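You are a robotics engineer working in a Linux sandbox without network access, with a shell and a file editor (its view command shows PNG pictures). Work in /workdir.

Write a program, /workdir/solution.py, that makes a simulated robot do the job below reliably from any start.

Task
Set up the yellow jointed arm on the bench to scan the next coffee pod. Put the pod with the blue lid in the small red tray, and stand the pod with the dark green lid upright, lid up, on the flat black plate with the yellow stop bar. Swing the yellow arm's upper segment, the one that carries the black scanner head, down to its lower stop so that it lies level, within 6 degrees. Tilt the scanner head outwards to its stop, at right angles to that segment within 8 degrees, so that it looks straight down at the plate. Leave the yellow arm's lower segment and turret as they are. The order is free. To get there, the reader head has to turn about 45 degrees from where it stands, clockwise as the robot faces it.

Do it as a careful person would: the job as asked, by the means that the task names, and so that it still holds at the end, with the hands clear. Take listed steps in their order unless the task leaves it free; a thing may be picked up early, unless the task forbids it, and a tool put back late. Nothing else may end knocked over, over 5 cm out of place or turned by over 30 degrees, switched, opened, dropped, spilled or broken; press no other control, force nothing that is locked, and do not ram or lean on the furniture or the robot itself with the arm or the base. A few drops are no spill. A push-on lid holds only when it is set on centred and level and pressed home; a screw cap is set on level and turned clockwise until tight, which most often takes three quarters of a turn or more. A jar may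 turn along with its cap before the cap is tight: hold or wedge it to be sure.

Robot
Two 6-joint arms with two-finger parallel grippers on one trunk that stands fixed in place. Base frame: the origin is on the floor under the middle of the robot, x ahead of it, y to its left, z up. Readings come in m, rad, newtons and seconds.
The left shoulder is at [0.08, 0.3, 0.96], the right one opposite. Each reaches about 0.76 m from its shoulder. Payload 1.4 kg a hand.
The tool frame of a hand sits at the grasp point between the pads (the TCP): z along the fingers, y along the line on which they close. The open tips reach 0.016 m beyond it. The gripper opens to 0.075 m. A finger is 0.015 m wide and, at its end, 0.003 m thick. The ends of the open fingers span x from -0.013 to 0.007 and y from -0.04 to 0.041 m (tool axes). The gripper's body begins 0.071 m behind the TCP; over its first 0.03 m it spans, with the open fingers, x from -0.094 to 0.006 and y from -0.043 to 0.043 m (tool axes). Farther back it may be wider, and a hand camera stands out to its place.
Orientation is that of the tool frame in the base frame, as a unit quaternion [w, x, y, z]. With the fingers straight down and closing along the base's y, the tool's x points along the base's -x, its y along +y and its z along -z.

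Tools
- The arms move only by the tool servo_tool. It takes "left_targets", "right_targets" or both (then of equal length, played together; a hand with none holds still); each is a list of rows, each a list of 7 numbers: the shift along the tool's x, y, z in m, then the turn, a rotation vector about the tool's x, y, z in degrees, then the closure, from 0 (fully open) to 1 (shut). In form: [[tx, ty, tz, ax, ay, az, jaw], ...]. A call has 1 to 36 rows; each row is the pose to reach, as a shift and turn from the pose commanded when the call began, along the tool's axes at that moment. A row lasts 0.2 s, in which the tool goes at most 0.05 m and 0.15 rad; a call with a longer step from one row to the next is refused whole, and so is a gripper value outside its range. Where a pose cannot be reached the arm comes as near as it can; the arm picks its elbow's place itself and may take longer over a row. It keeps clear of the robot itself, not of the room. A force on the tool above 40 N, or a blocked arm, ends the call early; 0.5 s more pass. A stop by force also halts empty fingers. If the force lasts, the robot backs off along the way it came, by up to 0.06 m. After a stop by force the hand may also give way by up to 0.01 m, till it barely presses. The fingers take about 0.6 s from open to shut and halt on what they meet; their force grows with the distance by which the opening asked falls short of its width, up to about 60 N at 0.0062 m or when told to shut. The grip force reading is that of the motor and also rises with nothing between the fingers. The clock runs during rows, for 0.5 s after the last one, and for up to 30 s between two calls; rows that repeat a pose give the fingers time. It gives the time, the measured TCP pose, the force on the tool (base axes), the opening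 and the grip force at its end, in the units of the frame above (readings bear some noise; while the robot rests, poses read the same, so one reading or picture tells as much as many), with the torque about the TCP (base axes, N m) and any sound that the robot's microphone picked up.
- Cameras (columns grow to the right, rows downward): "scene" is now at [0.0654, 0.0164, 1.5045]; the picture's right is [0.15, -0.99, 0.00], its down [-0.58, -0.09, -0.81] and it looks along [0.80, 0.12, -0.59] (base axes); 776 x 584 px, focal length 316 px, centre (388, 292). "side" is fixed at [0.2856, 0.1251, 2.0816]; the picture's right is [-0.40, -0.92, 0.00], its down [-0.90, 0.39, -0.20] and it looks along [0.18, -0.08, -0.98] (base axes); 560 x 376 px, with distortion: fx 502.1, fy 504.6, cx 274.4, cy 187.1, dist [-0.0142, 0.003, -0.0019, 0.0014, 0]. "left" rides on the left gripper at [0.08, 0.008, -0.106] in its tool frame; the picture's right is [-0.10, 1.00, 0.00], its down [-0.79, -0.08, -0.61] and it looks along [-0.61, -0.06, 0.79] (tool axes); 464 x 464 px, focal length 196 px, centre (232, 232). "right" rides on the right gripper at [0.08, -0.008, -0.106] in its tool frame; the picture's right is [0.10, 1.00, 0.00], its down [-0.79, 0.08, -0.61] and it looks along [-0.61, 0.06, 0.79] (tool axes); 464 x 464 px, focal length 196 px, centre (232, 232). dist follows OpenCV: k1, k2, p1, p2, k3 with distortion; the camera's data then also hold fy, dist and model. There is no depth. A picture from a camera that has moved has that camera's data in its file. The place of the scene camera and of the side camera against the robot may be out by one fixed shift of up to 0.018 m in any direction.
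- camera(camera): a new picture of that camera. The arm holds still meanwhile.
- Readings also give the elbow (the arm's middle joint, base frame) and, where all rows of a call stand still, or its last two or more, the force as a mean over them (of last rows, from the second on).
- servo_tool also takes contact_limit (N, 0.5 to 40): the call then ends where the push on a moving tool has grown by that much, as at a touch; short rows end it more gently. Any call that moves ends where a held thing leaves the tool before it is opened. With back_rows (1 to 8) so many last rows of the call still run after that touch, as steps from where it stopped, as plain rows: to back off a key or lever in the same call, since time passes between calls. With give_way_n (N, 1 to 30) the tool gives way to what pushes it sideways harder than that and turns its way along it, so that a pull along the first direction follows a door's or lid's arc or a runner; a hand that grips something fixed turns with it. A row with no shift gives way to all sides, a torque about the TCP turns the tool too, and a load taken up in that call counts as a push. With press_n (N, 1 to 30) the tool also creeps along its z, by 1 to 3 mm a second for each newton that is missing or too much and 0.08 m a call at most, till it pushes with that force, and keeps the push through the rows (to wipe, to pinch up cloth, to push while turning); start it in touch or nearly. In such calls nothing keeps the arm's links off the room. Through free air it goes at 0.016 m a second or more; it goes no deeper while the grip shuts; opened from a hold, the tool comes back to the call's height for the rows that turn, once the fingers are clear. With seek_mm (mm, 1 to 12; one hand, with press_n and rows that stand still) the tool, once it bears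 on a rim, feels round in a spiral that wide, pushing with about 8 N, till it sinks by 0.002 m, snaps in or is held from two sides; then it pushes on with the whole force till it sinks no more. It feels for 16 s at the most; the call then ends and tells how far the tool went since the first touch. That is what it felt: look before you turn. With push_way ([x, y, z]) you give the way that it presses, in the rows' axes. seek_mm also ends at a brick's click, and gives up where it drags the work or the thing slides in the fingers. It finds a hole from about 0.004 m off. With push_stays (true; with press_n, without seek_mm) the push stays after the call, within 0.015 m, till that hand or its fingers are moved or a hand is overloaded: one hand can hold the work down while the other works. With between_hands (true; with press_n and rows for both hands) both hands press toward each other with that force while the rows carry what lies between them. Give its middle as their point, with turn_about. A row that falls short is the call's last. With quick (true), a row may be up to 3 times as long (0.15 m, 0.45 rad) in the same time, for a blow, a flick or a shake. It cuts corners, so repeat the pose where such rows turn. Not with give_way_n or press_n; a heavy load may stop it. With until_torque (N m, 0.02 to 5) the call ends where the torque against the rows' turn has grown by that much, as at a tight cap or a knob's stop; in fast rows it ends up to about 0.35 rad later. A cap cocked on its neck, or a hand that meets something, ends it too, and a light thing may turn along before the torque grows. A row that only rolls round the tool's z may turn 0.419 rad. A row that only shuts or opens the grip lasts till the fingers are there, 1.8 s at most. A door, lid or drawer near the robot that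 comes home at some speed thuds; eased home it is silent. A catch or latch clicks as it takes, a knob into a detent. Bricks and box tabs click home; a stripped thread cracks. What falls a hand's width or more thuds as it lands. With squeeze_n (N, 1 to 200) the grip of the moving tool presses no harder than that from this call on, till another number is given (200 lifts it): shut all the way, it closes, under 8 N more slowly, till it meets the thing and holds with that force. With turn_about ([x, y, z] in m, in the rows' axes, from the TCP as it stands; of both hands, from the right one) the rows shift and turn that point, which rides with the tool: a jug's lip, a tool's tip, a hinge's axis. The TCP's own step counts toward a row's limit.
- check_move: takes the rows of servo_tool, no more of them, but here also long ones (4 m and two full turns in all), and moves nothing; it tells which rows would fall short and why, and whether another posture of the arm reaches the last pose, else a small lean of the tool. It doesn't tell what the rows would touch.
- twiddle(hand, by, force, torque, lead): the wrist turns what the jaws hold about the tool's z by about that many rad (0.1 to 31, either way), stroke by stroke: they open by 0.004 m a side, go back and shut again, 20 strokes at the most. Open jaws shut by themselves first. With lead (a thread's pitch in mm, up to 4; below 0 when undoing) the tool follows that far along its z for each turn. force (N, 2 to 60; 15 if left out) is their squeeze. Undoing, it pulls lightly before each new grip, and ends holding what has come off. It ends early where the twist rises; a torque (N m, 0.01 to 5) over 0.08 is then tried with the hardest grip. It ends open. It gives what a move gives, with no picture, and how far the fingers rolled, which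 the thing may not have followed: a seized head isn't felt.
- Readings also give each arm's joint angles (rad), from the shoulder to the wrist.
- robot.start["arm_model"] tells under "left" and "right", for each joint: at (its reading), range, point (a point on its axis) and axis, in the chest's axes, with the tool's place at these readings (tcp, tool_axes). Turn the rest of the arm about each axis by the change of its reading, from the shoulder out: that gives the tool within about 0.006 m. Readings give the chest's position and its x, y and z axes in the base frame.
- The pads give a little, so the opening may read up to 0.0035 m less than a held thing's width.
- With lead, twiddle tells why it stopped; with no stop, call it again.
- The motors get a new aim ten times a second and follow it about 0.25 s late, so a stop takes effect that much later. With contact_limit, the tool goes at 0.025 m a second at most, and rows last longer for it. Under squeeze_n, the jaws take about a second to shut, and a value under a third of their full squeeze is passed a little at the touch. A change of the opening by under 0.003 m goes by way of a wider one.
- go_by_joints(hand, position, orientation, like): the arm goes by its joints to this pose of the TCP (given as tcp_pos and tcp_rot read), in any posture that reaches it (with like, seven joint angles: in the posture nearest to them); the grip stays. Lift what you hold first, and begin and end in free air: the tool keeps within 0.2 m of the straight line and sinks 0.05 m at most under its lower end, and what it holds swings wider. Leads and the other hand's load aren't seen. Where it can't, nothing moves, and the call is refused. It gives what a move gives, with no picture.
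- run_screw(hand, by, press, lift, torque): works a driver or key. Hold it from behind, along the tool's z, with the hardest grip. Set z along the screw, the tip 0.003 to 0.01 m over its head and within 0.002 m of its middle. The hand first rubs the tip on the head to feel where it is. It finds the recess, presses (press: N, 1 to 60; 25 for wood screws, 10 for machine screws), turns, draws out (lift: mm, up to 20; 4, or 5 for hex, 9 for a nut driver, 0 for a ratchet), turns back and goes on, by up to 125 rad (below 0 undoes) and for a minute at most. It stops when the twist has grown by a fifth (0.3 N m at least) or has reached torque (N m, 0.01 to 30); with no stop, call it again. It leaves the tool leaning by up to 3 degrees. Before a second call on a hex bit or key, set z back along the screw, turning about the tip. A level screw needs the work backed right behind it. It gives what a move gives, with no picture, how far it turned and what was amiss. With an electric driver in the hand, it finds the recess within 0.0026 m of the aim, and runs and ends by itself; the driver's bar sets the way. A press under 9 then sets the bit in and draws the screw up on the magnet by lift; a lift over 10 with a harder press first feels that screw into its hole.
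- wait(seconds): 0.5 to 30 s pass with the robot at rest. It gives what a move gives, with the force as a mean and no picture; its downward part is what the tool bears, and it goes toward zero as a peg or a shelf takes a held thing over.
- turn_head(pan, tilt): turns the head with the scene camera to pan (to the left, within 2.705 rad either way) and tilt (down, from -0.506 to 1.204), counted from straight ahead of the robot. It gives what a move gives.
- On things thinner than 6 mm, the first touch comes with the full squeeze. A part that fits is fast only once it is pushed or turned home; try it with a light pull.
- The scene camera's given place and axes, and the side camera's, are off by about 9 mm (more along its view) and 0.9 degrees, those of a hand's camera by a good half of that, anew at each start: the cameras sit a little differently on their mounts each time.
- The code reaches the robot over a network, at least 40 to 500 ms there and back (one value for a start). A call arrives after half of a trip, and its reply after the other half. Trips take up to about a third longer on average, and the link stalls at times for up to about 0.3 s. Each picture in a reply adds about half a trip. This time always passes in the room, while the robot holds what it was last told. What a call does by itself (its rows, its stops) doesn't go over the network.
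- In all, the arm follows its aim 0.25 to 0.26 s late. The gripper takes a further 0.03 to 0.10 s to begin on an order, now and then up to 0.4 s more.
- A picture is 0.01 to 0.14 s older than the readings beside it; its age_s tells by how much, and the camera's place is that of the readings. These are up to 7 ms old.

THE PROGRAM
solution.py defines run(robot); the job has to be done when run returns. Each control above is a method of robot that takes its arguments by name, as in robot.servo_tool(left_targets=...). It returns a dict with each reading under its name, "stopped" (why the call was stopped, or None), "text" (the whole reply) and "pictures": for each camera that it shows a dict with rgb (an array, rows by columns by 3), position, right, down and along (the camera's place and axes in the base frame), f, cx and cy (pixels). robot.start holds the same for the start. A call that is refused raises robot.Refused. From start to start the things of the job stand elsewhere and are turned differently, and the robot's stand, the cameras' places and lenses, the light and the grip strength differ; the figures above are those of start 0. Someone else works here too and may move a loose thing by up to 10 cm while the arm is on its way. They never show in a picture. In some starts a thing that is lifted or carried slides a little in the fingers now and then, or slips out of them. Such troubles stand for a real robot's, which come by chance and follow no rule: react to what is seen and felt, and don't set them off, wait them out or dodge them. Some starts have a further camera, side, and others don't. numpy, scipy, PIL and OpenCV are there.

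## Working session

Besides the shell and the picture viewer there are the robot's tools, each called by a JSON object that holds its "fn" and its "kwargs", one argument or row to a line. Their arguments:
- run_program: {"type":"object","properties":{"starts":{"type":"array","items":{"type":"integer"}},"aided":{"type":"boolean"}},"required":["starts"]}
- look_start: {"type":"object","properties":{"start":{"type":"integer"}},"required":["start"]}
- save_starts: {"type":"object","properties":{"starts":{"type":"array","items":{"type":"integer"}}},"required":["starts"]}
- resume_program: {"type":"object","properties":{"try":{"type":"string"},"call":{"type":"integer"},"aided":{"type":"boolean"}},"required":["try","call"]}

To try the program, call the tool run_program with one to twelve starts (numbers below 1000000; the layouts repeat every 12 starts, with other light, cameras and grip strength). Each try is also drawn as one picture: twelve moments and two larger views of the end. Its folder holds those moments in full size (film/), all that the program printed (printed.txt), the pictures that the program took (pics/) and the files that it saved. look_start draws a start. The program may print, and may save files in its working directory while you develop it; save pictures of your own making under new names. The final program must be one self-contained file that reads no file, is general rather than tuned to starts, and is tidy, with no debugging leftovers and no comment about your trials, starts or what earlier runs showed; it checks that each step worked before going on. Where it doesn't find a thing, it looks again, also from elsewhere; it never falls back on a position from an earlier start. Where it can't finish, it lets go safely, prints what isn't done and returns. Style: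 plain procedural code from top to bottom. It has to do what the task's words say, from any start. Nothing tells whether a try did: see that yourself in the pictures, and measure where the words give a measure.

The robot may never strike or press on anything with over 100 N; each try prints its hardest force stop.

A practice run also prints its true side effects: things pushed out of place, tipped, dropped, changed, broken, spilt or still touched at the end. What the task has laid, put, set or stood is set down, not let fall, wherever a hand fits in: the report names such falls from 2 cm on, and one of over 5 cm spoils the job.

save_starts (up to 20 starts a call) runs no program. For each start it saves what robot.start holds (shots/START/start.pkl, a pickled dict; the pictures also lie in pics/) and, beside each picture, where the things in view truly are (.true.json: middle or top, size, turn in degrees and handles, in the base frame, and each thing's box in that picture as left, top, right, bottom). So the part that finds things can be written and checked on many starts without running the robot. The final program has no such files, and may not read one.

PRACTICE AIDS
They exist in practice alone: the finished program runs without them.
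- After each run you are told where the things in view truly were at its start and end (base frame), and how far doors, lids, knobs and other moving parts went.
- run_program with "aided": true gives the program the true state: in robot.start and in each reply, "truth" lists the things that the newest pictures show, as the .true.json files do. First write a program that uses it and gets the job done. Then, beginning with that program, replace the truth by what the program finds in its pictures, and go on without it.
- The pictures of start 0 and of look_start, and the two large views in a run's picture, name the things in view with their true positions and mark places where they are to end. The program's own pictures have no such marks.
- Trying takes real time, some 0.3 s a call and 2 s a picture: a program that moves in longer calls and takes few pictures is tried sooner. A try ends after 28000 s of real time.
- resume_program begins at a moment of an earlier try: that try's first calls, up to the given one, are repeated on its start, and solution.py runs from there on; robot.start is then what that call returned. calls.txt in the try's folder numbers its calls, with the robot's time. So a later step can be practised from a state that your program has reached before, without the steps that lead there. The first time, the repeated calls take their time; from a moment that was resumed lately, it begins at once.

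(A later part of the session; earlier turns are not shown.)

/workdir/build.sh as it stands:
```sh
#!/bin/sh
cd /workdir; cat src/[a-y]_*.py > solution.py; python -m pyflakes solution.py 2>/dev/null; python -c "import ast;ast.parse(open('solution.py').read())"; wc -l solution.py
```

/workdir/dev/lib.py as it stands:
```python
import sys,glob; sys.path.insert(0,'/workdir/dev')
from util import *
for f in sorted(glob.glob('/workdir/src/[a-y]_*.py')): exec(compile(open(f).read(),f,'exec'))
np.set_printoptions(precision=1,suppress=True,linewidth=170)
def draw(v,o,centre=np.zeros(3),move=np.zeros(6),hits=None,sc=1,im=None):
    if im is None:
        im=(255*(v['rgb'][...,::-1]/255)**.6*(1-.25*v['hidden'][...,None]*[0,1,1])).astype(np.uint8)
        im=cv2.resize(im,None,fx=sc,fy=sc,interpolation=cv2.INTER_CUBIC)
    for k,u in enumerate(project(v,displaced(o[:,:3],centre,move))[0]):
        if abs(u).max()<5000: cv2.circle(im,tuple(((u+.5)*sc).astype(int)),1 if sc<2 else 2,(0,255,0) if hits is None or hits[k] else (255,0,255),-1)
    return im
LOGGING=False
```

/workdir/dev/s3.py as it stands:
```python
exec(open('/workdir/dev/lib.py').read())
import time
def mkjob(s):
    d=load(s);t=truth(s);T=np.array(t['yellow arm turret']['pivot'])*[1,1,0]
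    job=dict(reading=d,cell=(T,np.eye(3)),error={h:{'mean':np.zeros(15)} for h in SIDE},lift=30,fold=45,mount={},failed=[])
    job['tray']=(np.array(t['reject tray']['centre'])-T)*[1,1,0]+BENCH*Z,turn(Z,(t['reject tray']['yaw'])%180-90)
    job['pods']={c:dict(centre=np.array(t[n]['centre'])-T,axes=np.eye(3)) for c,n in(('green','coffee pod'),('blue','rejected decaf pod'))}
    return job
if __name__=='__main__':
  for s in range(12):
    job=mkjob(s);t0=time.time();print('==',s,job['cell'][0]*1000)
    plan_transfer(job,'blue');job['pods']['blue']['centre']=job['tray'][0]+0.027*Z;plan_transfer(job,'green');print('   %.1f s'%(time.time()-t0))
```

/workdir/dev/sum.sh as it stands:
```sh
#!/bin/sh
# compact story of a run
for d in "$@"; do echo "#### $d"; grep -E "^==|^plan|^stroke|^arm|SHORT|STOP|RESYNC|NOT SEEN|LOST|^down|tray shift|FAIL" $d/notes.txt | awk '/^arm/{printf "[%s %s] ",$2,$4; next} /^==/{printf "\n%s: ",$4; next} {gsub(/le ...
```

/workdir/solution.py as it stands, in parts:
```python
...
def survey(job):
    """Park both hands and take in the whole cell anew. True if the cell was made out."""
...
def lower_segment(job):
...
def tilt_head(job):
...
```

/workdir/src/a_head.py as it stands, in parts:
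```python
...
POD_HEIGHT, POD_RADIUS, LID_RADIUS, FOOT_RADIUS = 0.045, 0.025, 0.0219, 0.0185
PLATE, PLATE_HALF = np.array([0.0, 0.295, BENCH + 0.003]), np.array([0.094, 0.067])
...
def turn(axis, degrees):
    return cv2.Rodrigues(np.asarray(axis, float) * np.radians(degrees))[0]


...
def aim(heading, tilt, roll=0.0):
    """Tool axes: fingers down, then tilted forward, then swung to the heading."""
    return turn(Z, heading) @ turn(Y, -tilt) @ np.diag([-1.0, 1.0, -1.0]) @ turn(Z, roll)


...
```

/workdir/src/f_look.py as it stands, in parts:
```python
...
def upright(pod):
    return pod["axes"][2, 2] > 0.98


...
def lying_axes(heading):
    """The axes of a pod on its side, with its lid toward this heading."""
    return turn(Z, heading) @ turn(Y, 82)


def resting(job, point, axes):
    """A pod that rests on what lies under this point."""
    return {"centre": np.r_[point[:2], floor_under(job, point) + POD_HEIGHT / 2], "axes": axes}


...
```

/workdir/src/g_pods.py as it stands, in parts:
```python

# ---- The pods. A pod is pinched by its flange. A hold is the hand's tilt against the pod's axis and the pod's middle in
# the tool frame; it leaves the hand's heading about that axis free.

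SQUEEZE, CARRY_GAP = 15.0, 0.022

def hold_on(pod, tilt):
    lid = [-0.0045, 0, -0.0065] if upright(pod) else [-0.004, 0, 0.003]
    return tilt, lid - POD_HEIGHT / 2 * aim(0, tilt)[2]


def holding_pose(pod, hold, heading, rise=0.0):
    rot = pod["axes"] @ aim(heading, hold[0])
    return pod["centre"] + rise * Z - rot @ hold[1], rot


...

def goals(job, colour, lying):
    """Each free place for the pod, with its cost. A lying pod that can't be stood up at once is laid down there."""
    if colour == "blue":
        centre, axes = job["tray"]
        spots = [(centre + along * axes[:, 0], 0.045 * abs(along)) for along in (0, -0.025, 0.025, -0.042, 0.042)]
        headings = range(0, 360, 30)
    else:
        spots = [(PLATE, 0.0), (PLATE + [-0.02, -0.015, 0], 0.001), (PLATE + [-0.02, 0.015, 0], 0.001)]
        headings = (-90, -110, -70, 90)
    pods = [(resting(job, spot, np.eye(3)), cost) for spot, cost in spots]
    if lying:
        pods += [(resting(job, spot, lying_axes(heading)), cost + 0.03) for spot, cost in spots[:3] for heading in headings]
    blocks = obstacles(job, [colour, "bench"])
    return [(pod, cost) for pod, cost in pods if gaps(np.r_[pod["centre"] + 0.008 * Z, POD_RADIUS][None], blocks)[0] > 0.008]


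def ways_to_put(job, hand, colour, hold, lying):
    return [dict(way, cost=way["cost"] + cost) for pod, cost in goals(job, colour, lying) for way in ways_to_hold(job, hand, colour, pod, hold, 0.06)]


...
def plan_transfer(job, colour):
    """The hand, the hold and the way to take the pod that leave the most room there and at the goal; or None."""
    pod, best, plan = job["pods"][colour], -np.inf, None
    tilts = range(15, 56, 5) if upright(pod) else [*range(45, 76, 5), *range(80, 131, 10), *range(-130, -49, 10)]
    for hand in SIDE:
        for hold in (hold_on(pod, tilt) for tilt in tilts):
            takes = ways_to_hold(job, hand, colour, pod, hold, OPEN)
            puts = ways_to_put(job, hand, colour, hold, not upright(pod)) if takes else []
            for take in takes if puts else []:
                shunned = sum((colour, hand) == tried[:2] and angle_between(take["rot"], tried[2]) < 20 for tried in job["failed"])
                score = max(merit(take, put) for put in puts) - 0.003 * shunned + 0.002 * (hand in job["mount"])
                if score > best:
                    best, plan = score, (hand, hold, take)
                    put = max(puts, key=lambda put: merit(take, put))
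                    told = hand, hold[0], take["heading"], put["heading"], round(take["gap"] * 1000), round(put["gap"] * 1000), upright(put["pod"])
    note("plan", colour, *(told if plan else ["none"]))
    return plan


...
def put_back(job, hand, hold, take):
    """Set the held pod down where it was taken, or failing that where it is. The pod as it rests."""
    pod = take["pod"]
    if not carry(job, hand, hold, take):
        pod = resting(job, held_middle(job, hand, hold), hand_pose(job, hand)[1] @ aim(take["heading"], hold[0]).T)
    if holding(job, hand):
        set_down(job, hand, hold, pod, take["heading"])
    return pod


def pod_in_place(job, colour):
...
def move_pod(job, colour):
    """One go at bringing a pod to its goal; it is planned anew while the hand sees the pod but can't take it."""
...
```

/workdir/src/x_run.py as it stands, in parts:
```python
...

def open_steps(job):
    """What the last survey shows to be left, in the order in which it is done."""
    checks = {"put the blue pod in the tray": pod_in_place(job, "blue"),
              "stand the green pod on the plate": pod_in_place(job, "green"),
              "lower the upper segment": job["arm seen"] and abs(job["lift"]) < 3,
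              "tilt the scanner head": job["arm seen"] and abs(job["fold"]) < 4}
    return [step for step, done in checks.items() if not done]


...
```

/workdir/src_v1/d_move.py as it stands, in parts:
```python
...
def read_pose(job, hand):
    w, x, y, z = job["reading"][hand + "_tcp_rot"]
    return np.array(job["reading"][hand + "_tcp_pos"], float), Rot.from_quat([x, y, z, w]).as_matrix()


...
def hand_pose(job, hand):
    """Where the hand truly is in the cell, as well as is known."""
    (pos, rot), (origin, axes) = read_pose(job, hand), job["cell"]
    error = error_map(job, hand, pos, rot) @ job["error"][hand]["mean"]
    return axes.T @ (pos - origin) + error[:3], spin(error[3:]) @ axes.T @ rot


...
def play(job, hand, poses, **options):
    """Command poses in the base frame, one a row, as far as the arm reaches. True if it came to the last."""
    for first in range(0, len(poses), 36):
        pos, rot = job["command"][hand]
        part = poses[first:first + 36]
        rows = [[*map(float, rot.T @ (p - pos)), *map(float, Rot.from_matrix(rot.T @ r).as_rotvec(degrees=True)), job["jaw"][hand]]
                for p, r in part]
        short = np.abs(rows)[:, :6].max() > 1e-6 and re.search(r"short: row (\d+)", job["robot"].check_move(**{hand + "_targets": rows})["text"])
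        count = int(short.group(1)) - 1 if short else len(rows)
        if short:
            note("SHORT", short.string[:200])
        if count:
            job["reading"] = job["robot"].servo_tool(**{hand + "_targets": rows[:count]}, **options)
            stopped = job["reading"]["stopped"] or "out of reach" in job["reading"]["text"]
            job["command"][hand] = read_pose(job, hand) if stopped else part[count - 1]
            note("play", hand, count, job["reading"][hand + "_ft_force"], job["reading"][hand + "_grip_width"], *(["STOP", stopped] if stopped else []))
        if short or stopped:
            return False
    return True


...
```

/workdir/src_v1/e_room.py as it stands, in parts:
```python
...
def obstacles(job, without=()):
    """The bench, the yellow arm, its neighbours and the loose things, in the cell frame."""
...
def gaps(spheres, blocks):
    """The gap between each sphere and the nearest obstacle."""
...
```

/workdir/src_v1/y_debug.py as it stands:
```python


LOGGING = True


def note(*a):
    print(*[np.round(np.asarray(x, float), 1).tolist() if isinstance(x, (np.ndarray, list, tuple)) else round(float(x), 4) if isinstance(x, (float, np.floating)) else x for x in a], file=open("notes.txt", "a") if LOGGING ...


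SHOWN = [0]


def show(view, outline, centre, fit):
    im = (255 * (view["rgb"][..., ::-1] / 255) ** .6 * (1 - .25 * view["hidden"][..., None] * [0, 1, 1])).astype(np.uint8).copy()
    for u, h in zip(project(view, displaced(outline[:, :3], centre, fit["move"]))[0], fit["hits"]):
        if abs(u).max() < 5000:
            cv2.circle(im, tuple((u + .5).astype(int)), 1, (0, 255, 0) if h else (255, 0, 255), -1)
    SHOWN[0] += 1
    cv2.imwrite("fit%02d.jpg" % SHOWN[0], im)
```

```bash
cd /workdir && python - <<'E'
def sub(f,a,b):
    s=open(f).read(); assert s.count(a)==1,(f,a,s.count(a)); open(f,'w').write(s.replace(a,b))
f='src/g_pods.py'
sub(f,'''# ---- The pods. A pod is pinched by its flange. A hold is the hand's tilt against the pod's axis and the pod's middle in
# the tool frame; it leaves the hand's heading about that axis free.
''','''# ---- The pods. A hold is the hand's axes in the pod's frame and the pod's middle in the tool frame;
# it leaves the hand's heading about the pod's axis free.
''')
sub(f,'''def hold_on(pod, tilt):
    lid = [-0.0045, 0, -0.0065] if upright(pod) else [-0.004, 0, 0.003]
    return tilt, lid - POD_HEIGHT / 2 * aim(0, tilt)[2]
''','''def holds_on(pod):
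    """A pod is pinched across its flange; a lying one nearer the finger tips, or else from lid to foot."""
    if upright(pod):
        return [(aim(0, tilt), [-0.0045, 0, -0.0065] - POD_HEIGHT / 2 * aim(0, tilt)[2]) for tilt in range(15, 56, 5)]
    tilts = [*range(45, 76, 5), *range(80, 141, 10), *range(-140, -39, 10)]
    return ([(aim(0, tilt), [-0.004, 0, 0.003] - POD_HEIGHT / 2 * aim(0, tilt)[2]) for tilt in tilts]
            + [(aim(0, 90, roll), np.array([-0.004, 0, 0.006])) for roll in (90, -90)])
''')
sub(f,'''    rot = pod["axes"] @ aim(heading, hold[0])
''','''    rot = pod["axes"] @ turn(Z, heading) @ hold[0]
''')
sub(f,'''    tilts = range(15, 56, 5) if upright(pod) else [*range(45, 76, 5), *range(80, 131, 10), *range(-130, -49, 10)]
''','')
sub(f,'for hold in (hold_on(pod, tilt) for tilt in tilts):','for hold in holds_on(pod):')
sub(f,'told = hand, hold[0], take','told = hand, round(np.degrees(np.arctan2(hold[0][0, 2], -hold[0][2, 2]))), "axial" if abs(hold[0][2, 1]) > .5 else "", take')
sub(f,'hand_pose(job, hand)[1] @ aim(take["heading"], hold[0]).T)','hand_pose(job, hand)[1] @ take["rot"].T @ pod["axes"])')
sub(f,'headings = (-90, -110, -70, 90)','headings = (-90, -110, -70, 90)')
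E
./build.sh; export OMP_NUM_THREADS=1 OPENBLAS_NUM_THREADS=1; time python dev/s4.py 1 3
cat > dev/s5.py <<'E'
exec(open('/workdir/dev/s3.py').read().split("if __name__")[0])
LAST=[]
def note(*a): LAST[:]=a
def goals(job,colour,lying,g=goals): return g(job,colour,False)
for s in (0,4,2,7,10,11):
  for spot in ([-0.02,0.28],[-0.04,0.17]):
    o=''
    for yaw in range(-180,180,30):
        job=mkjob(s);job['pods']['blue']['centre']=job['tray'][0]+0.027*Z
        job['pods']['green']=resting(job,np.array(spot+[0.]),lying_axes(yaw));pl=plan_transfer(job,'green')
        o+='%14s'%('%s%d:%d/%d'%(LAST[2][0],LAST[3],LAST[7],LAST[8]) if pl else '-')
    print(s,job['cell'][0][:2]*1000,spot[1],o)
E
python dev/s5.py | sed 's/   */  /g'
```

```text
1240 solution.py
blue none 11 laid 23 of 36 max time 11.9
   2 blue [-26. 339.] 161 ['none'] 1.1
   3 blue [-44. 320.] -90 ['none'] 1.0
   4 blue [ 53. 357.] 91 ['none'] 0.6
   5 blue [ 20. 306.] 70 ['none'] 0.6
   5 blue [-54. 361.] -77 ['none'] 2.2
   7 blue [-22. 321.] 27 ['none'] 1.0
   7 blue [  7. 304.] 159 ['none'] 0.7
   9 blue [-37. 340.] 92 ['none'] 0.7
   9 blue [ 13. 343.] 141 ['none'] 0.6
   9 blue [ 43. 330.] 179 ['none'] 0.6
   10 blue [ 73. 344.] -28 ['none'] 0.6
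green none 0 laid 21 of 36 max time 6.8
0 [ 510. -130.] 0.28  l-40:12/17  l-40:12/17  l75:15/16  l60:7/17  -  -  -  l75:8/17  l70:14/17  l-50:13/17  l-40:12/17  l-40:12/17
0 [ 510. -130.] 0.17  l-40:9/17  l45:11/17  l75:5/16  -  -  -  -  l75:5/17  l60:11/17  l50:11/17  l-40:9/17  l-40:9/17
4 [ 510. -180.] 0.28  l-40:12/17  l50:12/17  l75:15/16  l70:8/17  -  -  -  l75:8/17  l75:15/17  l-40:12/17  l-40:12/17  l-40:12/17
4 [ 510. -180.] 0.17  l-40:9/17  l45:11/17  r-40:9/9  -  -  -  -  -  l45:4/17  l-40:9/17  l-40:9/17  l-40:9/17
2 [ 560. -230.] 0.28  l-40:12/17  l50:12/17  l70:8/17  r45:7/17  -  -  -  -  -  l70:14/17  l-50:13/17  l-40:12/17
2 [ 560. -230.] 0.17  l-40:9/17  l45:4/17  -  r75:5/17  -  -  -  -  -  l-40:9/17  l-40:9/17  r45:11/17
7 [ 610. -280.] 0.28  l-50:13/7  l50:6/16  -  r45:7/17  -  -  -  -  -  -  l-50:6/7  l-50:6/7
7 [ 610. -280.] 0.17  -  -  -  -  -  -  -  -  -  -  r50:4/17  l-40:9/5
10 [ 560. -180.] 0.28  l-40:12/17  l-40:12/17  l55:7/17  -  -  -  -  -  -  l70:14/17  l-50:13/17  l-40:12/17
10 [ 560. -180.] 0.17  l-40:9/17  l45:11/17  -  r75:5/17  -  -  -  -  -  l50:11/17  l-40:9/17  r45:11/17
11 [ 460. -130.] 0.28  l-40:12/17  l-40:12/17  l75:15/17  l65:14/17  l75:8/17  -  l75:8/17  l75:7/17  l-50:5/17  l-50:10/17  l-40:6/17  l-40:6/17
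11 [ 460. -130.] 0.17  l-40:9/17  l45:11/17  r-40:9/17  -  -  -  -  l75:11/17  l45:11/17  l50:11/17  l-40:9/17  l-40:9/17
real	0m51.741s
user	1m41.817s
sys	0m0.244s
```

```bash
cd /workdir && python - <<'E'
s=open('src/g_pods.py').read()
i=s.index('def goals(');j=s.index('def ways_to_put')
s=s[:i]+'''def goals(job, colour, lying):
    """Each free place for the pod, with its cost. A lying pod that can't be stood up at once may lie in the tray,
    if it belongs there, or is laid on the plate in a way from which it can."""
    spots = [(PLATE, 0.0), (PLATE + [-0.02, -0.015, 0], 0.001), (PLATE + [-0.02, 0.015, 0], 0.001)]
    laid = [(resting(job, spots[1][0], lying_axes(heading)), cost) for heading, cost in ((210, 0.06), (180, 0.06), (150, 0.062), (240, 0.07))]
    if colour == "blue":
        centre, axes = job["tray"]
        spots = [(centre + along * axes[:, 0], 0.045 * abs(along)) for along in (0, -0.025, 0.025, -0.042, 0.042)]
        laid += [(resting(job, spot, lying_axes(heading)), cost + 0.03) for spot, cost in spots[:3] for heading in range(0, 360, 30)]
    pods = [(resting(job, spot, np.eye(3)), cost) for spot, cost in spots] + (laid if lying else [])
    blocks = obstacles(job, [colour, "bench"])
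    return [(pod, cost) for pod, cost in pods if gaps(np.r_[pod["centre"] + 0.008 * Z, POD_RADIUS][None], blocks)[0] > 0.008]


'''+s[j:]
open('src/g_pods.py','w').write(s)
E
./build.sh; export OMP_NUM_THREADS=1 OPENBLAS_NUM_THREADS=1; time python dev/s4.py 1 3; tail -8 runs/012_start2/calls.txt
```

```text
1238 solution.py
blue none 9 laid 25 of 36 max time 10.7
   3 blue [-44. 320.] -90 ['none'] 0.8
   4 blue [ 53. 357.] 91 ['none'] 0.5
   5 blue [ 20. 306.] 70 ['none'] 0.5
   7 blue [-22. 321.] 27 ['none'] 0.8
   7 blue [  7. 304.] 159 ['none'] 0.5
   9 blue [-37. 340.] 92 ['none'] 0.5
   9 blue [ 13. 343.] 141 ['none'] 0.5
   9 blue [ 43. 330.] 179 ['none'] 0.4
   10 blue [ 73. 344.] -28 ['none'] 0.5
green none 3 laid 18 of 36 max time 3.1
   5 green [ 49. 187.] 30 ['none'] 0.6
   7 green [ 50. 158.] -87 ['none'] 0.5
   7 green [ -1. 209.] 27 ['none'] 0.6
100 126.7 s servo_tool
101 126.9 s camera
102 127.3 s check_move
103 130.6 s servo_tool
104 130.8 s camera
105 132.0 s check_move
106 133.8 s servo_tool
107 134.0 s camera
real	0m33.608s
user	1m6.201s
sys	0m0.166s
```

```bash
cd /workdir && python - <<'E'
def sub(f,a,b):
    s=open(f).read(); assert s.count(a)==1,(f,a,s.count(a)); open(f,'w').write(s.replace(a,b))
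sub('src/g_pods.py','(150, 0.062), (240, 0.07))]','(150, 0.062), (240, 0.07), (270, 0.08))]')
sub('src/d_move.py','''        short = np.abs(rows)[:, :6].max() > 1e-6 and re.search(r"short: row (\\d+)", job["robot"].check_move(**{hand + "_targets": rows})["text"])
        count = int(short.group(1)) - 1 if short else len(rows)
        if short:
            note("SHORT", short.string[:200])
        if count:
            job["reading"] = job["robot"].servo_tool(**{hand + "_targets": rows[:count]}, **options)
            stopped = job["reading"]["stopped"] or "out of reach" in job["reading"]["text"]
            job["command"][hand] = read_pose(job, hand) if stopped else part[count - 1]
            note("play", hand, count, job["reading"][hand + "_ft_force"], job["reading"][hand + "_grip_width"], *(["STOP", stopped] if stopped else []))
        if short or stopped:
            return False
''','''        try:
            short = np.abs(rows)[:, :6].max() > 1e-6 and re.search(r"short: row (\\d+)", robot.check_move(**{key: rows})["text"])
            count = int(short.group(1)) - 1 if short else len(rows)
            note(*(["SHORT", short.string[:200]] if short else []))
            if count == 0:
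                return False
            job["reading"] = robot.servo_tool(**{key: rows[:count]}, **options)
        except robot.Refused as refusal:
            print("A move was refused:", refusal)
            return False
        stopped = job["reading"]["stopped"] or "out of reach" in job["reading"]["text"]
        job["command"][hand] = read_pose(job, hand) if stopped else part[count - 1]
        note("play", hand, count, job["reading"][hand + "_ft_force"], job["reading"][hand + "_grip_width"], *(["STOP", stopped] if stopped else []))
        if short or stopped:
            return False
''')
sub('src/d_move.py','''    for first in range(0, len(poses), 36):
''','''    robot, key = job["robot"], hand + "_targets"
    for first in range(0, len(poses), 36):
''')
s=open('src/x_run.py').read()
i=s.index('def open_steps')
s=s[:i]+'''STEPS = {"blue": "put the blue pod in the tray", "green": "stand the green pod on the plate",
         "segment": "lower the upper segment", "head": "tilt the scanner head"}


def open_steps(job):
    """What the last survey shows to be left."""
    done = {"blue": pod_in_place(job, "blue"), "green": pod_in_place(job, "green"),
            "segment": job["arm seen"] and abs(job["lift"]) < 3, "head": job["arm seen"] and abs(job["fold"]) < 4}
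    return [step for step in STEPS if not done[step]]


def run(robot):
    job = begin(robot)
    if job is None:
        print("Not done: the yellow arm and its plate weren't found, so nothing was moved.")
        return
    goes = dict.fromkeys(STEPS, 0)
    while survey(job):
        # The pods come first, while the yellow arm is out of their way; one that fails twice lets the other go ahead.
        steps = [step for step in open_steps(job) if goes[step] < 6]
        pods = [step for step in steps if step in ("blue", "green")]
        if not steps:
            break
        step = min(pods, key=lambda colour: goes[colour] // 2, default=steps[0])
        note("== . .", step)
        if not (job["arm seen"] and (not pods or step in job["pods"] and job["tray"])):
            goes[step] += 3
            continue
        goes[step] += 1
        if pods:
            move_pod(job, step)
        elif step == "segment":
            lower_segment(job)
        else:
            tilt_head(job)
    left = [STEPS[step] for step in open_steps(job)]
    print("Not done: " + "; ".join(left) + "." if left else "Done.")
    note("goes", str(goes))
'''
open('src/x_run.py','w').write(s)
sub('src/y_debug.py','''def note(*a):
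    print(''','''def note(*a):
    a and print(''')
E
sed -i 's/tray shift|FAIL/tray shift|FAIL|^lying|^goes/' dev/sum.sh
./build.sh; cat > dev/z_res.py <<'E'


_begin = begin


def begin(robot):
    job = _begin(robot)
    job["last seen"] = {"blue": np.array([0.0, 0.29, 0.83]), "green": np.array([0.0, 0.22, 0.83])}
    return job
E
cat dev/z_res.py >> solution.py
```

```text
1249 solution.py
```

{"fn": "resume_program", "kwargs": {
  "try": "012_start2",
  "call": 107
}}

```text
start 2: the program ran to its end; ended at 730 s after 460 calls; force stops 0; side effects: pod tipped; reject tipped; picture: runs/013_start2/film.png
truly, at the start (base frame, m): rejected decaf pod middle [0.585, 0.094, 0.825], turned 37.0 degrees; reject tray top [0.57, 0.2, 0.803], turned 90.0 degrees; coffee pod middle [0.635, -0.102, 0.822], turned 97.0 degrees; reading nest top [0.562, 0.065, 0.803], turned 90.0 degrees; yellow arm upper segment middle [0.556, -0.12, 1.224], turned to 30.0 degrees (shut 0.0, open 60.0); reader head middle [0.559, 0.024, 1.282], turned to 45.0 degrees (shut 0.0, open 45.0); leak tester lid middle [0.545, 0.35, 0.896], turned to -0.0 degrees (shut 0.0, open 105.0); yellow arm turret middle [0.553, -0.23, 0.912], turned to 0.0 degrees (shut 0.0, open -70.0); reject tray middle [0.57, 0.2, 0.825], turned 90.0 degrees; leak tester catch middle [0.621, 0.35, 0.879], turned to 0.0 degrees (shut 0.0, open 90.0); yellow arm lower segment middle [0.56, -0.208, 1.053], turned to -0.0 degrees (shut 0.0, open -20.0); read button middle [0.651, -0.27, 0.84], slid to -0.0 (shut 0.0, open 0.004); leak test button middle [0.663, 0.4, 0.866], slid to -0.0 (shut 0.0, open 0.004); check scale middle [0.572, 0.555, 0.809], turned 90.0 degrees; rear case flap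 middle [0.493, -0.578, 1.026], turned to 104.0 degrees (shut 0.0, open 150.0); right case flap middle [0.68, -0.453, 1.032], turned to 98.0 degrees (shut 0.0, open 150.0)
truly, at the end (base frame, m): rejected decaf pod middle [0.564, 0.208, 0.826], turned 97.0 degrees; reject tray top [0.567, 0.207, 0.803], turned 90.0 degrees; coffee pod middle [0.53, 0.038, 0.825], turned 2.0 degrees; reading nest top [0.562, 0.065, 0.803], turned 90.0 degrees; yellow arm upper segment middle [0.556, -0.108, 1.185], turned to 0.2 degrees (shut 0.0, open 60.0); reader head middle [0.559, 0.069, 1.154], turned to -3.1 degrees (shut 0.0, open 45.0); leak tester lid middle [0.545, 0.35, 0.896], turned to -0.0 degrees (shut 0.0, open 105.0); yellow arm turret middle [0.553, -0.23, 0.912], turned to -0.0 degrees (shut 0.0, open -70.0); rear case flap middle [0.493, -0.578, 1.026], turned to 104.0 degrees (shut 0.0, open 150.0); yellow arm lower segment middle [0.56, -0.207, 1.053], turned to 0.4 degrees (shut 0.0, open -20.0); reject tray middle [0.567, 0.207, 0.825], turned 90.0 degrees; leak tester catch middle [0.621, 0.35, 0.879], turned to 0.0 degrees (shut 0.0, open 90.0); leak test button middle [0.663, 0.4, 0.866], slid to -0.0 (shut 0.0, open 0.004); read button middle [0.651, -0.27, 0.84], slid to -0.0 (shut 0.0, open 0.004); check scale middle [0.572, 0.555, 0.809], turned 90.0 degrees; right case flap middle [0.68, -0.453, 1.032], turned to 98.0 degrees (shut 0.0, open 150.0)
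truly, parts that move: yellow arm upper segment turns from 0 (shut) to 60 (open) degrees: 30 at the start, -0 to 30 on the way, 0.2 at the end; reader head turns from 0 (shut) to 45 (open) degrees: 45 at the start, -3.1 to 45 on the way, -3.1 at the end; leak tester lid turns from 0 (shut) to 105 (open) degrees: -0 at the start, -0 to -0 on the way, -0 at the end; yellow arm turret turns from 0 (shut) to -70 (open) degrees: 0 at the start, -0.5 to 0 on the way, -0 at the end; leak tester catch turns from 0 (shut) to 90 (open) degrees: 0 at the start, 0 to 0 on the way, 0 at the end; yellow arm lower segment turns from 0 (shut) to -20 (open) degrees: -0 at the start, -0 to 0.4 on the way, 0.4 at the end; read button slides from 0 (shut) to 4 (open) mm: -0 at the start, -0 to -0 on the way, -0 at the end; leak test button slides from 0 (shut) to 4 (open) mm: -0 at the start, -0 to -0 on the way, -0 at the end
Not done: put the blue pod in the tray; stand the green pod on the plate.
```

```bash
cd /workdir && sed -i 's/printf "\\n%s: ",$4/printf "\\n%s: ",$4/' dev/sum.sh; dev/sum.sh runs/013_start2 | cut -c1-900
```

```text
#### runs/013_start2
lying blue [-48.2, 229.7, 825.5] -138 1.0 0.84 | [29.9 43.4] 
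blue: plan blue left 90 axial 30 30 7 9 False | plan blue left 90 axial 30 30 7 9 False | lying blue [-47.7, 229.6, 825.5] -139 0.94 0.76 | lying blue [-47.4, 228.9, 824.7] -140 0.97 0.73 | lying blue [-47.1, 228.5, 824.4] -140 1.0 0.75 | tray shift [0.0, 1.2, 0.0] | down [1.5, -3.8, 13.2] | lying blue [3.0, 438.1, 827.4] -27 0.94 0.62 | [29.9 43.6] 
green: plan green left 35  -30 -30 17 17 True | down [1.4, -1.4, 15.7] | lying blue [2.5, 437.9, 827.5] -27 0.92 0.63 | lying green [33.3, 281.1, 825.4] -13 0.92 0.62 | [30.0 43.9] 
green: plan green right 90 axial 50 50 6 7 False | plan green right 90 axial 50 40 6 7 False | lying green [35.3, 279.5, 824.8] -15 0.94 0.73 | lying green [35.4, 279.1, 825.0] -17 0.92 0.68 | lying green [35.8, 279.2, 824.6] -16 0.92 0.71 | down [-1.0, -1.6, 0.4] | lying blue [-24.5, 279.3, 825.2] -85 0.94 0.69 | lying green [2.7, 437.8, 827.7] -28 0.92 0.62 | [29.9 43.8] 
blue: plan blue left 90 axial 20 30 7 8 False | lying blue [-24.9, 277.5, 826.1] -87 0.97 0.78 | lying blue [-24.7, 278.0, 826.1] -87 0.97 0.74 | lying blue [-24.0, 277.3, 824.9] -87 1.0 0.68 | tray shift None | tray shift None | tray shift None | down [0.6, -0.1, 0.5] | lying blue [-24.2, 278.0, 825.4] -84 0.94 0.69 | lying green [2.6, 438.0, 827.5] -26 0.94 0.62 | [29.9 43.9] 
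blue: plan blue right -50  -170 -180 6 13 False | lying blue [-23.5, 276.8, 825.2] -87 0.71 0.7 | lying blue [-23.2, 274.9, 826.1] -87 0.71 0.7 | lying blue [-19.9, 268.0, 825.3] 0 0.61 0.44 | NOT SEEN True | lying blue [-24.3, 278.0, 825.4] -83 0.94 0.69 | lying green [2.8, 437.9, 827.6] -27 0.94 0.62 | [29.9 43.9] 
blue: plan blue left 90 axial 40 30 6 8 False | lying blue [-24.7, 276.7, 825.7] -86 0.94 0.73 | lying blue [-24.3, 276.6, 825.1] -86 0.94 0.72 | lying blue [-23.5, 276.6, 824.5] -85 0.92 0.61 | tray shift None | tray shift None | tray shift None | down [1.7, -0.7, 13.6] | lying blue [-26.7, 275.3, 825.0] -83 0.97 0.71 | lying green [2.3, 437.8, 827.9] -27 0.92 0.62 | [29.9 43.8] 
green: plan green none | lying blue [-27.0, 275.2, 825.4] -83 0.97 0.71 | lying green [2.7, 437.8, 827.6] -27 0.92 0.63 | [29.9 43.8] 
green: plan green none | lying blue [-27.1, 275.3, 825.4] -83 0.97 0.71 | lying green [2.7, 437.9, 827.6] -27 0.92 0.62 | [29.9 43.7] 
blue: plan blue left 90 axial 60 30 6 8 False | lying blue [-27.6, 273.9, 824.9] -85 0.94 0.68 | lying blue [-27.0, 273.5, 824.4] -85 0.92 0.64 | lying blue [-27.1, 272.7, 824.2] -86 0.89 0.63 | tray shift None | tray shift None | tray shift None | down [0.8, -0.6, 1.8] | lying blue [-29.9, 270.2, 825.5] -84 1.0 0.73 | lying green [2.7, 437.9, 827.6] -27 0.94 0.62 | [29.9 43.7] 
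blue: plan blue left 90 axial 20 30 8 8 False | lying blue [-30.0, 268.5, 826.0] -86 1.0 0.8 | lying blue [-29.6, 268.6, 825.6] -85 0.97 0.76 | lying blue [-29.0, 268.2, 824.8] -86 0.94 0.71 | tray shift None | tray shift None | tray shift None | down [-0.0, 0.5, 0.9] | lying blue [-30.0, 269.0, 825.4] -84 0.94 0.75 | lying green [2.7, 437.9, 827.6] -27 0.92 0.62 | [29.9 43.8] 
green: plan green none | lying blue [-30.1, 268.9, 825.5] -85 0.92 0.74 | lying green [2.8, 437.8, 827.6] -27 0.92 0.63 | [29.9 43.9] 
green: plan green none | lying blue [-30.1, 269.0, 825.5] -85 0.94 0.75 | lying green [2.7, 437.7, 827.7] -28 0.92 0.62 | [29.9 43.8] 
segment: stroke ('right', (20, 80, 0.12)) 0.0183 | lying blue [-30.1, 268.7, 825.5] -85 0.92 0.74 | lying green [2.9, 438.0, 827.6] -27 0.92 0.62 | [-0.6 43.8] 
head: stroke ('right', (30, 116)) 0.0302 | lying blue [-30.0, 268.7, 825.5] -84 0.92 0.74 | lying green [2.9, 438.0, 827.6] -27 0.92 0.62 | [-0.3 13.1] 
head: stroke ('right', (20, 112)) 0.0275 | lying blue [-30.1, 268.7, 825.5] -85 0.92 0.74 | lying green [3.0, 438.0, 827.6] -28 0.92 0.63 | [-0.6 -4.5] goes {'blue': 6, 'green': 6, 'segment': 1, 'head': 2} | 
```

View /workdir/runs/013_start2/film.png

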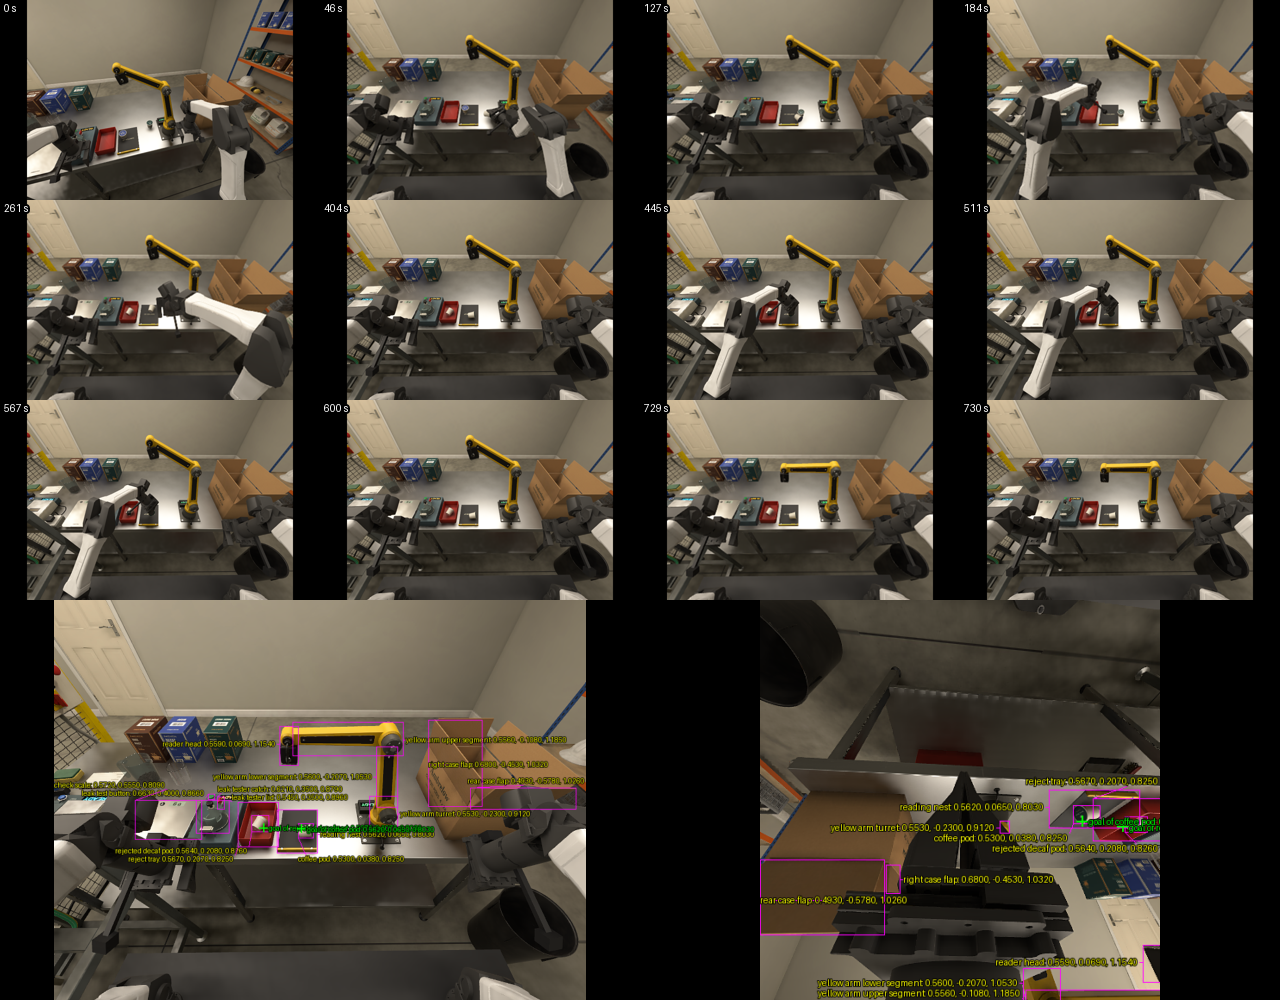

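```bash
cd /workdir && grep -n "" runs/013_start2/notes.txt | sed -n '30,100p' | grep -v -E "tint|:lid" | cut -c1-140; grep -h "^down" runs/0{06,09,10}_*/notes.txt | tr '\n' ' '
```

```text
30:lying blue [-47.4, 228.9, 824.7] -140 0.97 0.73
31:play left 4 [-5.3, 2.2, -0.3] 0.0747
32:play left 2 [-10.8, 6.9, -1.2] 0.0747
33:settle 1 [0.9, -0.4, 1.3] lead [-0.4, -3.0, -7.5]
34:hand left 67 72 [-0.3, -1.0, 0.5] [-0.1, -0.1, -0.1] sd [0.3, 0.8, 0.6]
35:lying blue [-47.1, 228.5, 824.4] -140 1.0 0.75
36:play left 4 [0.9, -0.1, 2.0] 0.0747
37:play left 3 [-1.8, 1.5, 0.3] 0.0747
38:play left 2 [7.2, -2.1, 3.4] 0.0747
39:settle 2 [1.3, -0.0, 1.1] lead [-2.9, 0.9, -12.5]
40:play left 4 [-1.1, 0.0, 0.6] 0.0447
41:play left 8 [0.8, -1.0, -2.5] 0.0447
42:play left 2 [-6.2, 3.7, -2.7] 0.0447
43:settle 1 [1.8, -0.3, 3.7] lead [1.0, -1.4, 5.7]
44:go left [2.6, 434.6, 896.7] tries 0 lack 0.0 ends [29.0, 35.0]
45:play left 20 [-6.4, 3.1, -0.7] 0.0447
46:hand left 46 55 [1.3, 8.9, 0.0] [0.9, 0.4, 0.2] sd [0.5, 0.6, 0.5]
47:tray 38 43
48:tray shift [0.0, 1.2, 0.0]
49:play left 2 [-1.1, 0.8, 0.6] 0.0447
50:play left 10 [-1.0, 0.1, 1.5] 0.0447
51:settle 0 [1.5, -3.8, 13.2] lead [0.0, 0.0, 0.0]
52:down [1.5, -3.8, 13.2]
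53:play left 4 [-0.5, -0.3, 1.4] 0.0617
54:play left 7 [1.4, 0.6, -1.8] 0.0617
55:play left 4 [-1.9, 0.7, -2.0] 0.0747
56:go left [-303.9, 546.3, 990.0] tries 6 lack 0.0 ends [25.0, 111.0]
57:play left 15 [0.8, -0.8, 1.5] 0.0747
58:scene 119 127 [1.5, -6.4, 9.2]
59:tray 41 48
67:lying blue [3.0, 438.1, 827.4] -27 0.94 0.62
68:arm 29.9 0.83 43.6 0.71
69:== . . green
70:plan green left 35  -30 -30 17 17 True
71:go left [-44.6, 228.1, 927.0] tries 0 lack 0.0 ends [109.0, 69.0]
72:play left 15 [-6.0, 4.3, -1.0] 0.0747
73:hand left 89 98 [-0.1, -6.5, 0.8] [-0.6, -0.4, 0.3] sd [0.6, 0.7, 0.6]
74:whole 0.85 0.72 [0.7, -0.4, -0.9]
77:go left [-27.8, 218.6, 887.3] tries 0 lack 0.0 ends [73.0, 29.0]
78:play left 3 [-5.1, 3.4, 0.3] 0.0747
79:hand left 80 85 [-0.1, -1.6, 0.5] [-0.1, -0.1, 0.1] sd [0.4, 0.5, 0.4]
80:whole 0.94 0.72 [1.2, -0.6, -1.1]
83:play left 4 [2.1, -1.5, 0.4] 0.0747
84:play left 3 [-1.3, 1.2, 0.6] 0.0747
85:settle 1 [1.5, 0.2, 3.6] lead [-1.5, -1.1, -12.3]
86:hand left 72 75 [0.2, -1.0, -0.1] [-0.0, -0.1, 0.0] sd [0.8, 0.4, 0.5]
87:whole 0.96 0.73 [0.5, -0.1, -0.4]
90:play left 4 [-1.2, 1.2, 0.9] 0.0747
91:play left 3 [-1.7, 1.4, 1.7] 0.0747
92:play left 2 [-4.2, 4.6, -0.3] 0.0747
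93:play left 2 [-5.5, 3.9, -0.4] 0.0747
94:settle 3 [0.7, -0.2, -0.9] lead [-1.4, -1.0, -11.3]
95:play left 4 [-4.1, 3.7, 1.1] 0.0481
96:play left 4 [-1.3, 1.1, -1.9] 0.0481
97:play left 2 [0.1, -1.1, -1.7] 0.0481
98:settle 1 [-0.2, 0.4, -0.5] lead [1.4, -1.9, 6.7]
99:go left [0.2, 294.1, 861.3] tries 0 lack 0.0 ends [20.0, 21.0]
100:play left 6 [6.3, -2.3, -0.1] 0.0481
down [2.5, 1.0, 5.6] down [1.2, -0.1, 1.2] down [1.3, 0.4, 1.9] down [0.7, -0.1, 0.8] down [2.4, -0.6, 5.2] down [-0.4, 0.0, -1.7] down [0.8, -0.1, 2.2] down [0.5, -0.7, 0.1] down [1.4, -0.4, 2.1] down [-0.6, -0.5, -0.2] down [0.7, 0.1, 2.0] down [0.2, 0.3, 0.8] down [-0.0, -0.5, 1.0] down [0.5, 0.0, 1.8] down [-0.0, -0.7, 1.0] down [0.1, -0.1, -0.4] down [0.3, -0.4, 1.5] down [0.9, 1.1, 0.7] down [1.8, -1.0, 4.1] down [0.4, -0.9, 0.0] down [2.1, -0.5, 2.1] down [0.6, -0.2, -1.3] down [0.6, -0.4, 0.1] down [1.0, -1.2, 1.0] 
```

```bash
cd /workdir && grep -n "" runs/013_start2/notes.txt | sed -n '101,110p' | cut -c1-140; grep -h "^settle" runs/0{09,10}_*/notes.txt | sed 's/[][,]//g' | awk '{e=sqrt($3^2+$4^2+$5^2); l=sqrt($7^2+$8^2+$9^2); printf "%d %.0f %.0f\n",$2,e,l}' | sort -k3 -n | tail -12 | tr '\n' '|'; echo; grep -h "^settle" runs/0{09,10}_*/notes.txt | sed 's/[][,]//g' | awk '{e=sqrt($3^2+$4^2+$5^2); l=sqrt($7^2+$8^2+$9^2); printf "%d %.0f %.0f\n",$2,e,l}' | sort -k2 -n | tail -12 | tr '\n' '|'; grep -E "tray shift None" -B4 runs/013_start2/notes.txt | head -12 | cut -c1-120
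```

```text
101:hand left 57 78 [1.1, 1.3, -2.0] [-0.1, 0.1, 0.0] sd [0.2, 0.3, 0.3]
102:play left 2 [6.1, -1.6, -1.3] 0.0481
103:play left 4 [-0.1, -0.6, 2.2] 0.0481
104:settle 0 [1.4, -1.4, 15.8] lead [0.0, 0.0, 0.0]
105:down [1.4, -1.4, 15.7]
106:play left 4 [-4.1, 0.1, 0.6] 0.0621
107:play left 7 [7.9, -4.1, -0.7] 0.0621
108:play left 4 [2.8, -1.4, -1.5] 0.075
109:go left [-303.9, 546.3, 990.0] tries 0 lack 0.0 ends [36.0, 114.0]
110:play left 14 [3.8, -0.3, 2.3] 0.075
1 1 12|1 2 12|2 0 12|1 0 13|1 1 13|1 1 14|1 1 14|1 1 15|2 1 15|1 1 16|4 5 21|7 2 22|
0 5 0|0 5 0|0 5 0|0 5 0|0 5 0|0 5 0|1 5 10|2 5 11|4 5 21|7 5 8|1 6 7|2 6 11|hand left 48 55 [2.5, -2.2, -0.8] [-0.2, 0.7, -0.2] sd [0.7, 0.2, 0.8]
tray 4 15
scene 108 109 [-1.3, -4.3, 7.5]
tray 6 21
tray shift None
--
hand left 75 88 [-3.8, -1.3, 1.3] [0.2, -0.6, 0.3] sd [0.2, 0.2, 0.4]
tray 7 15
scene 106 107 [-0.8, -4.4, 7.6]
tray 5 7
tray shift None
--
```

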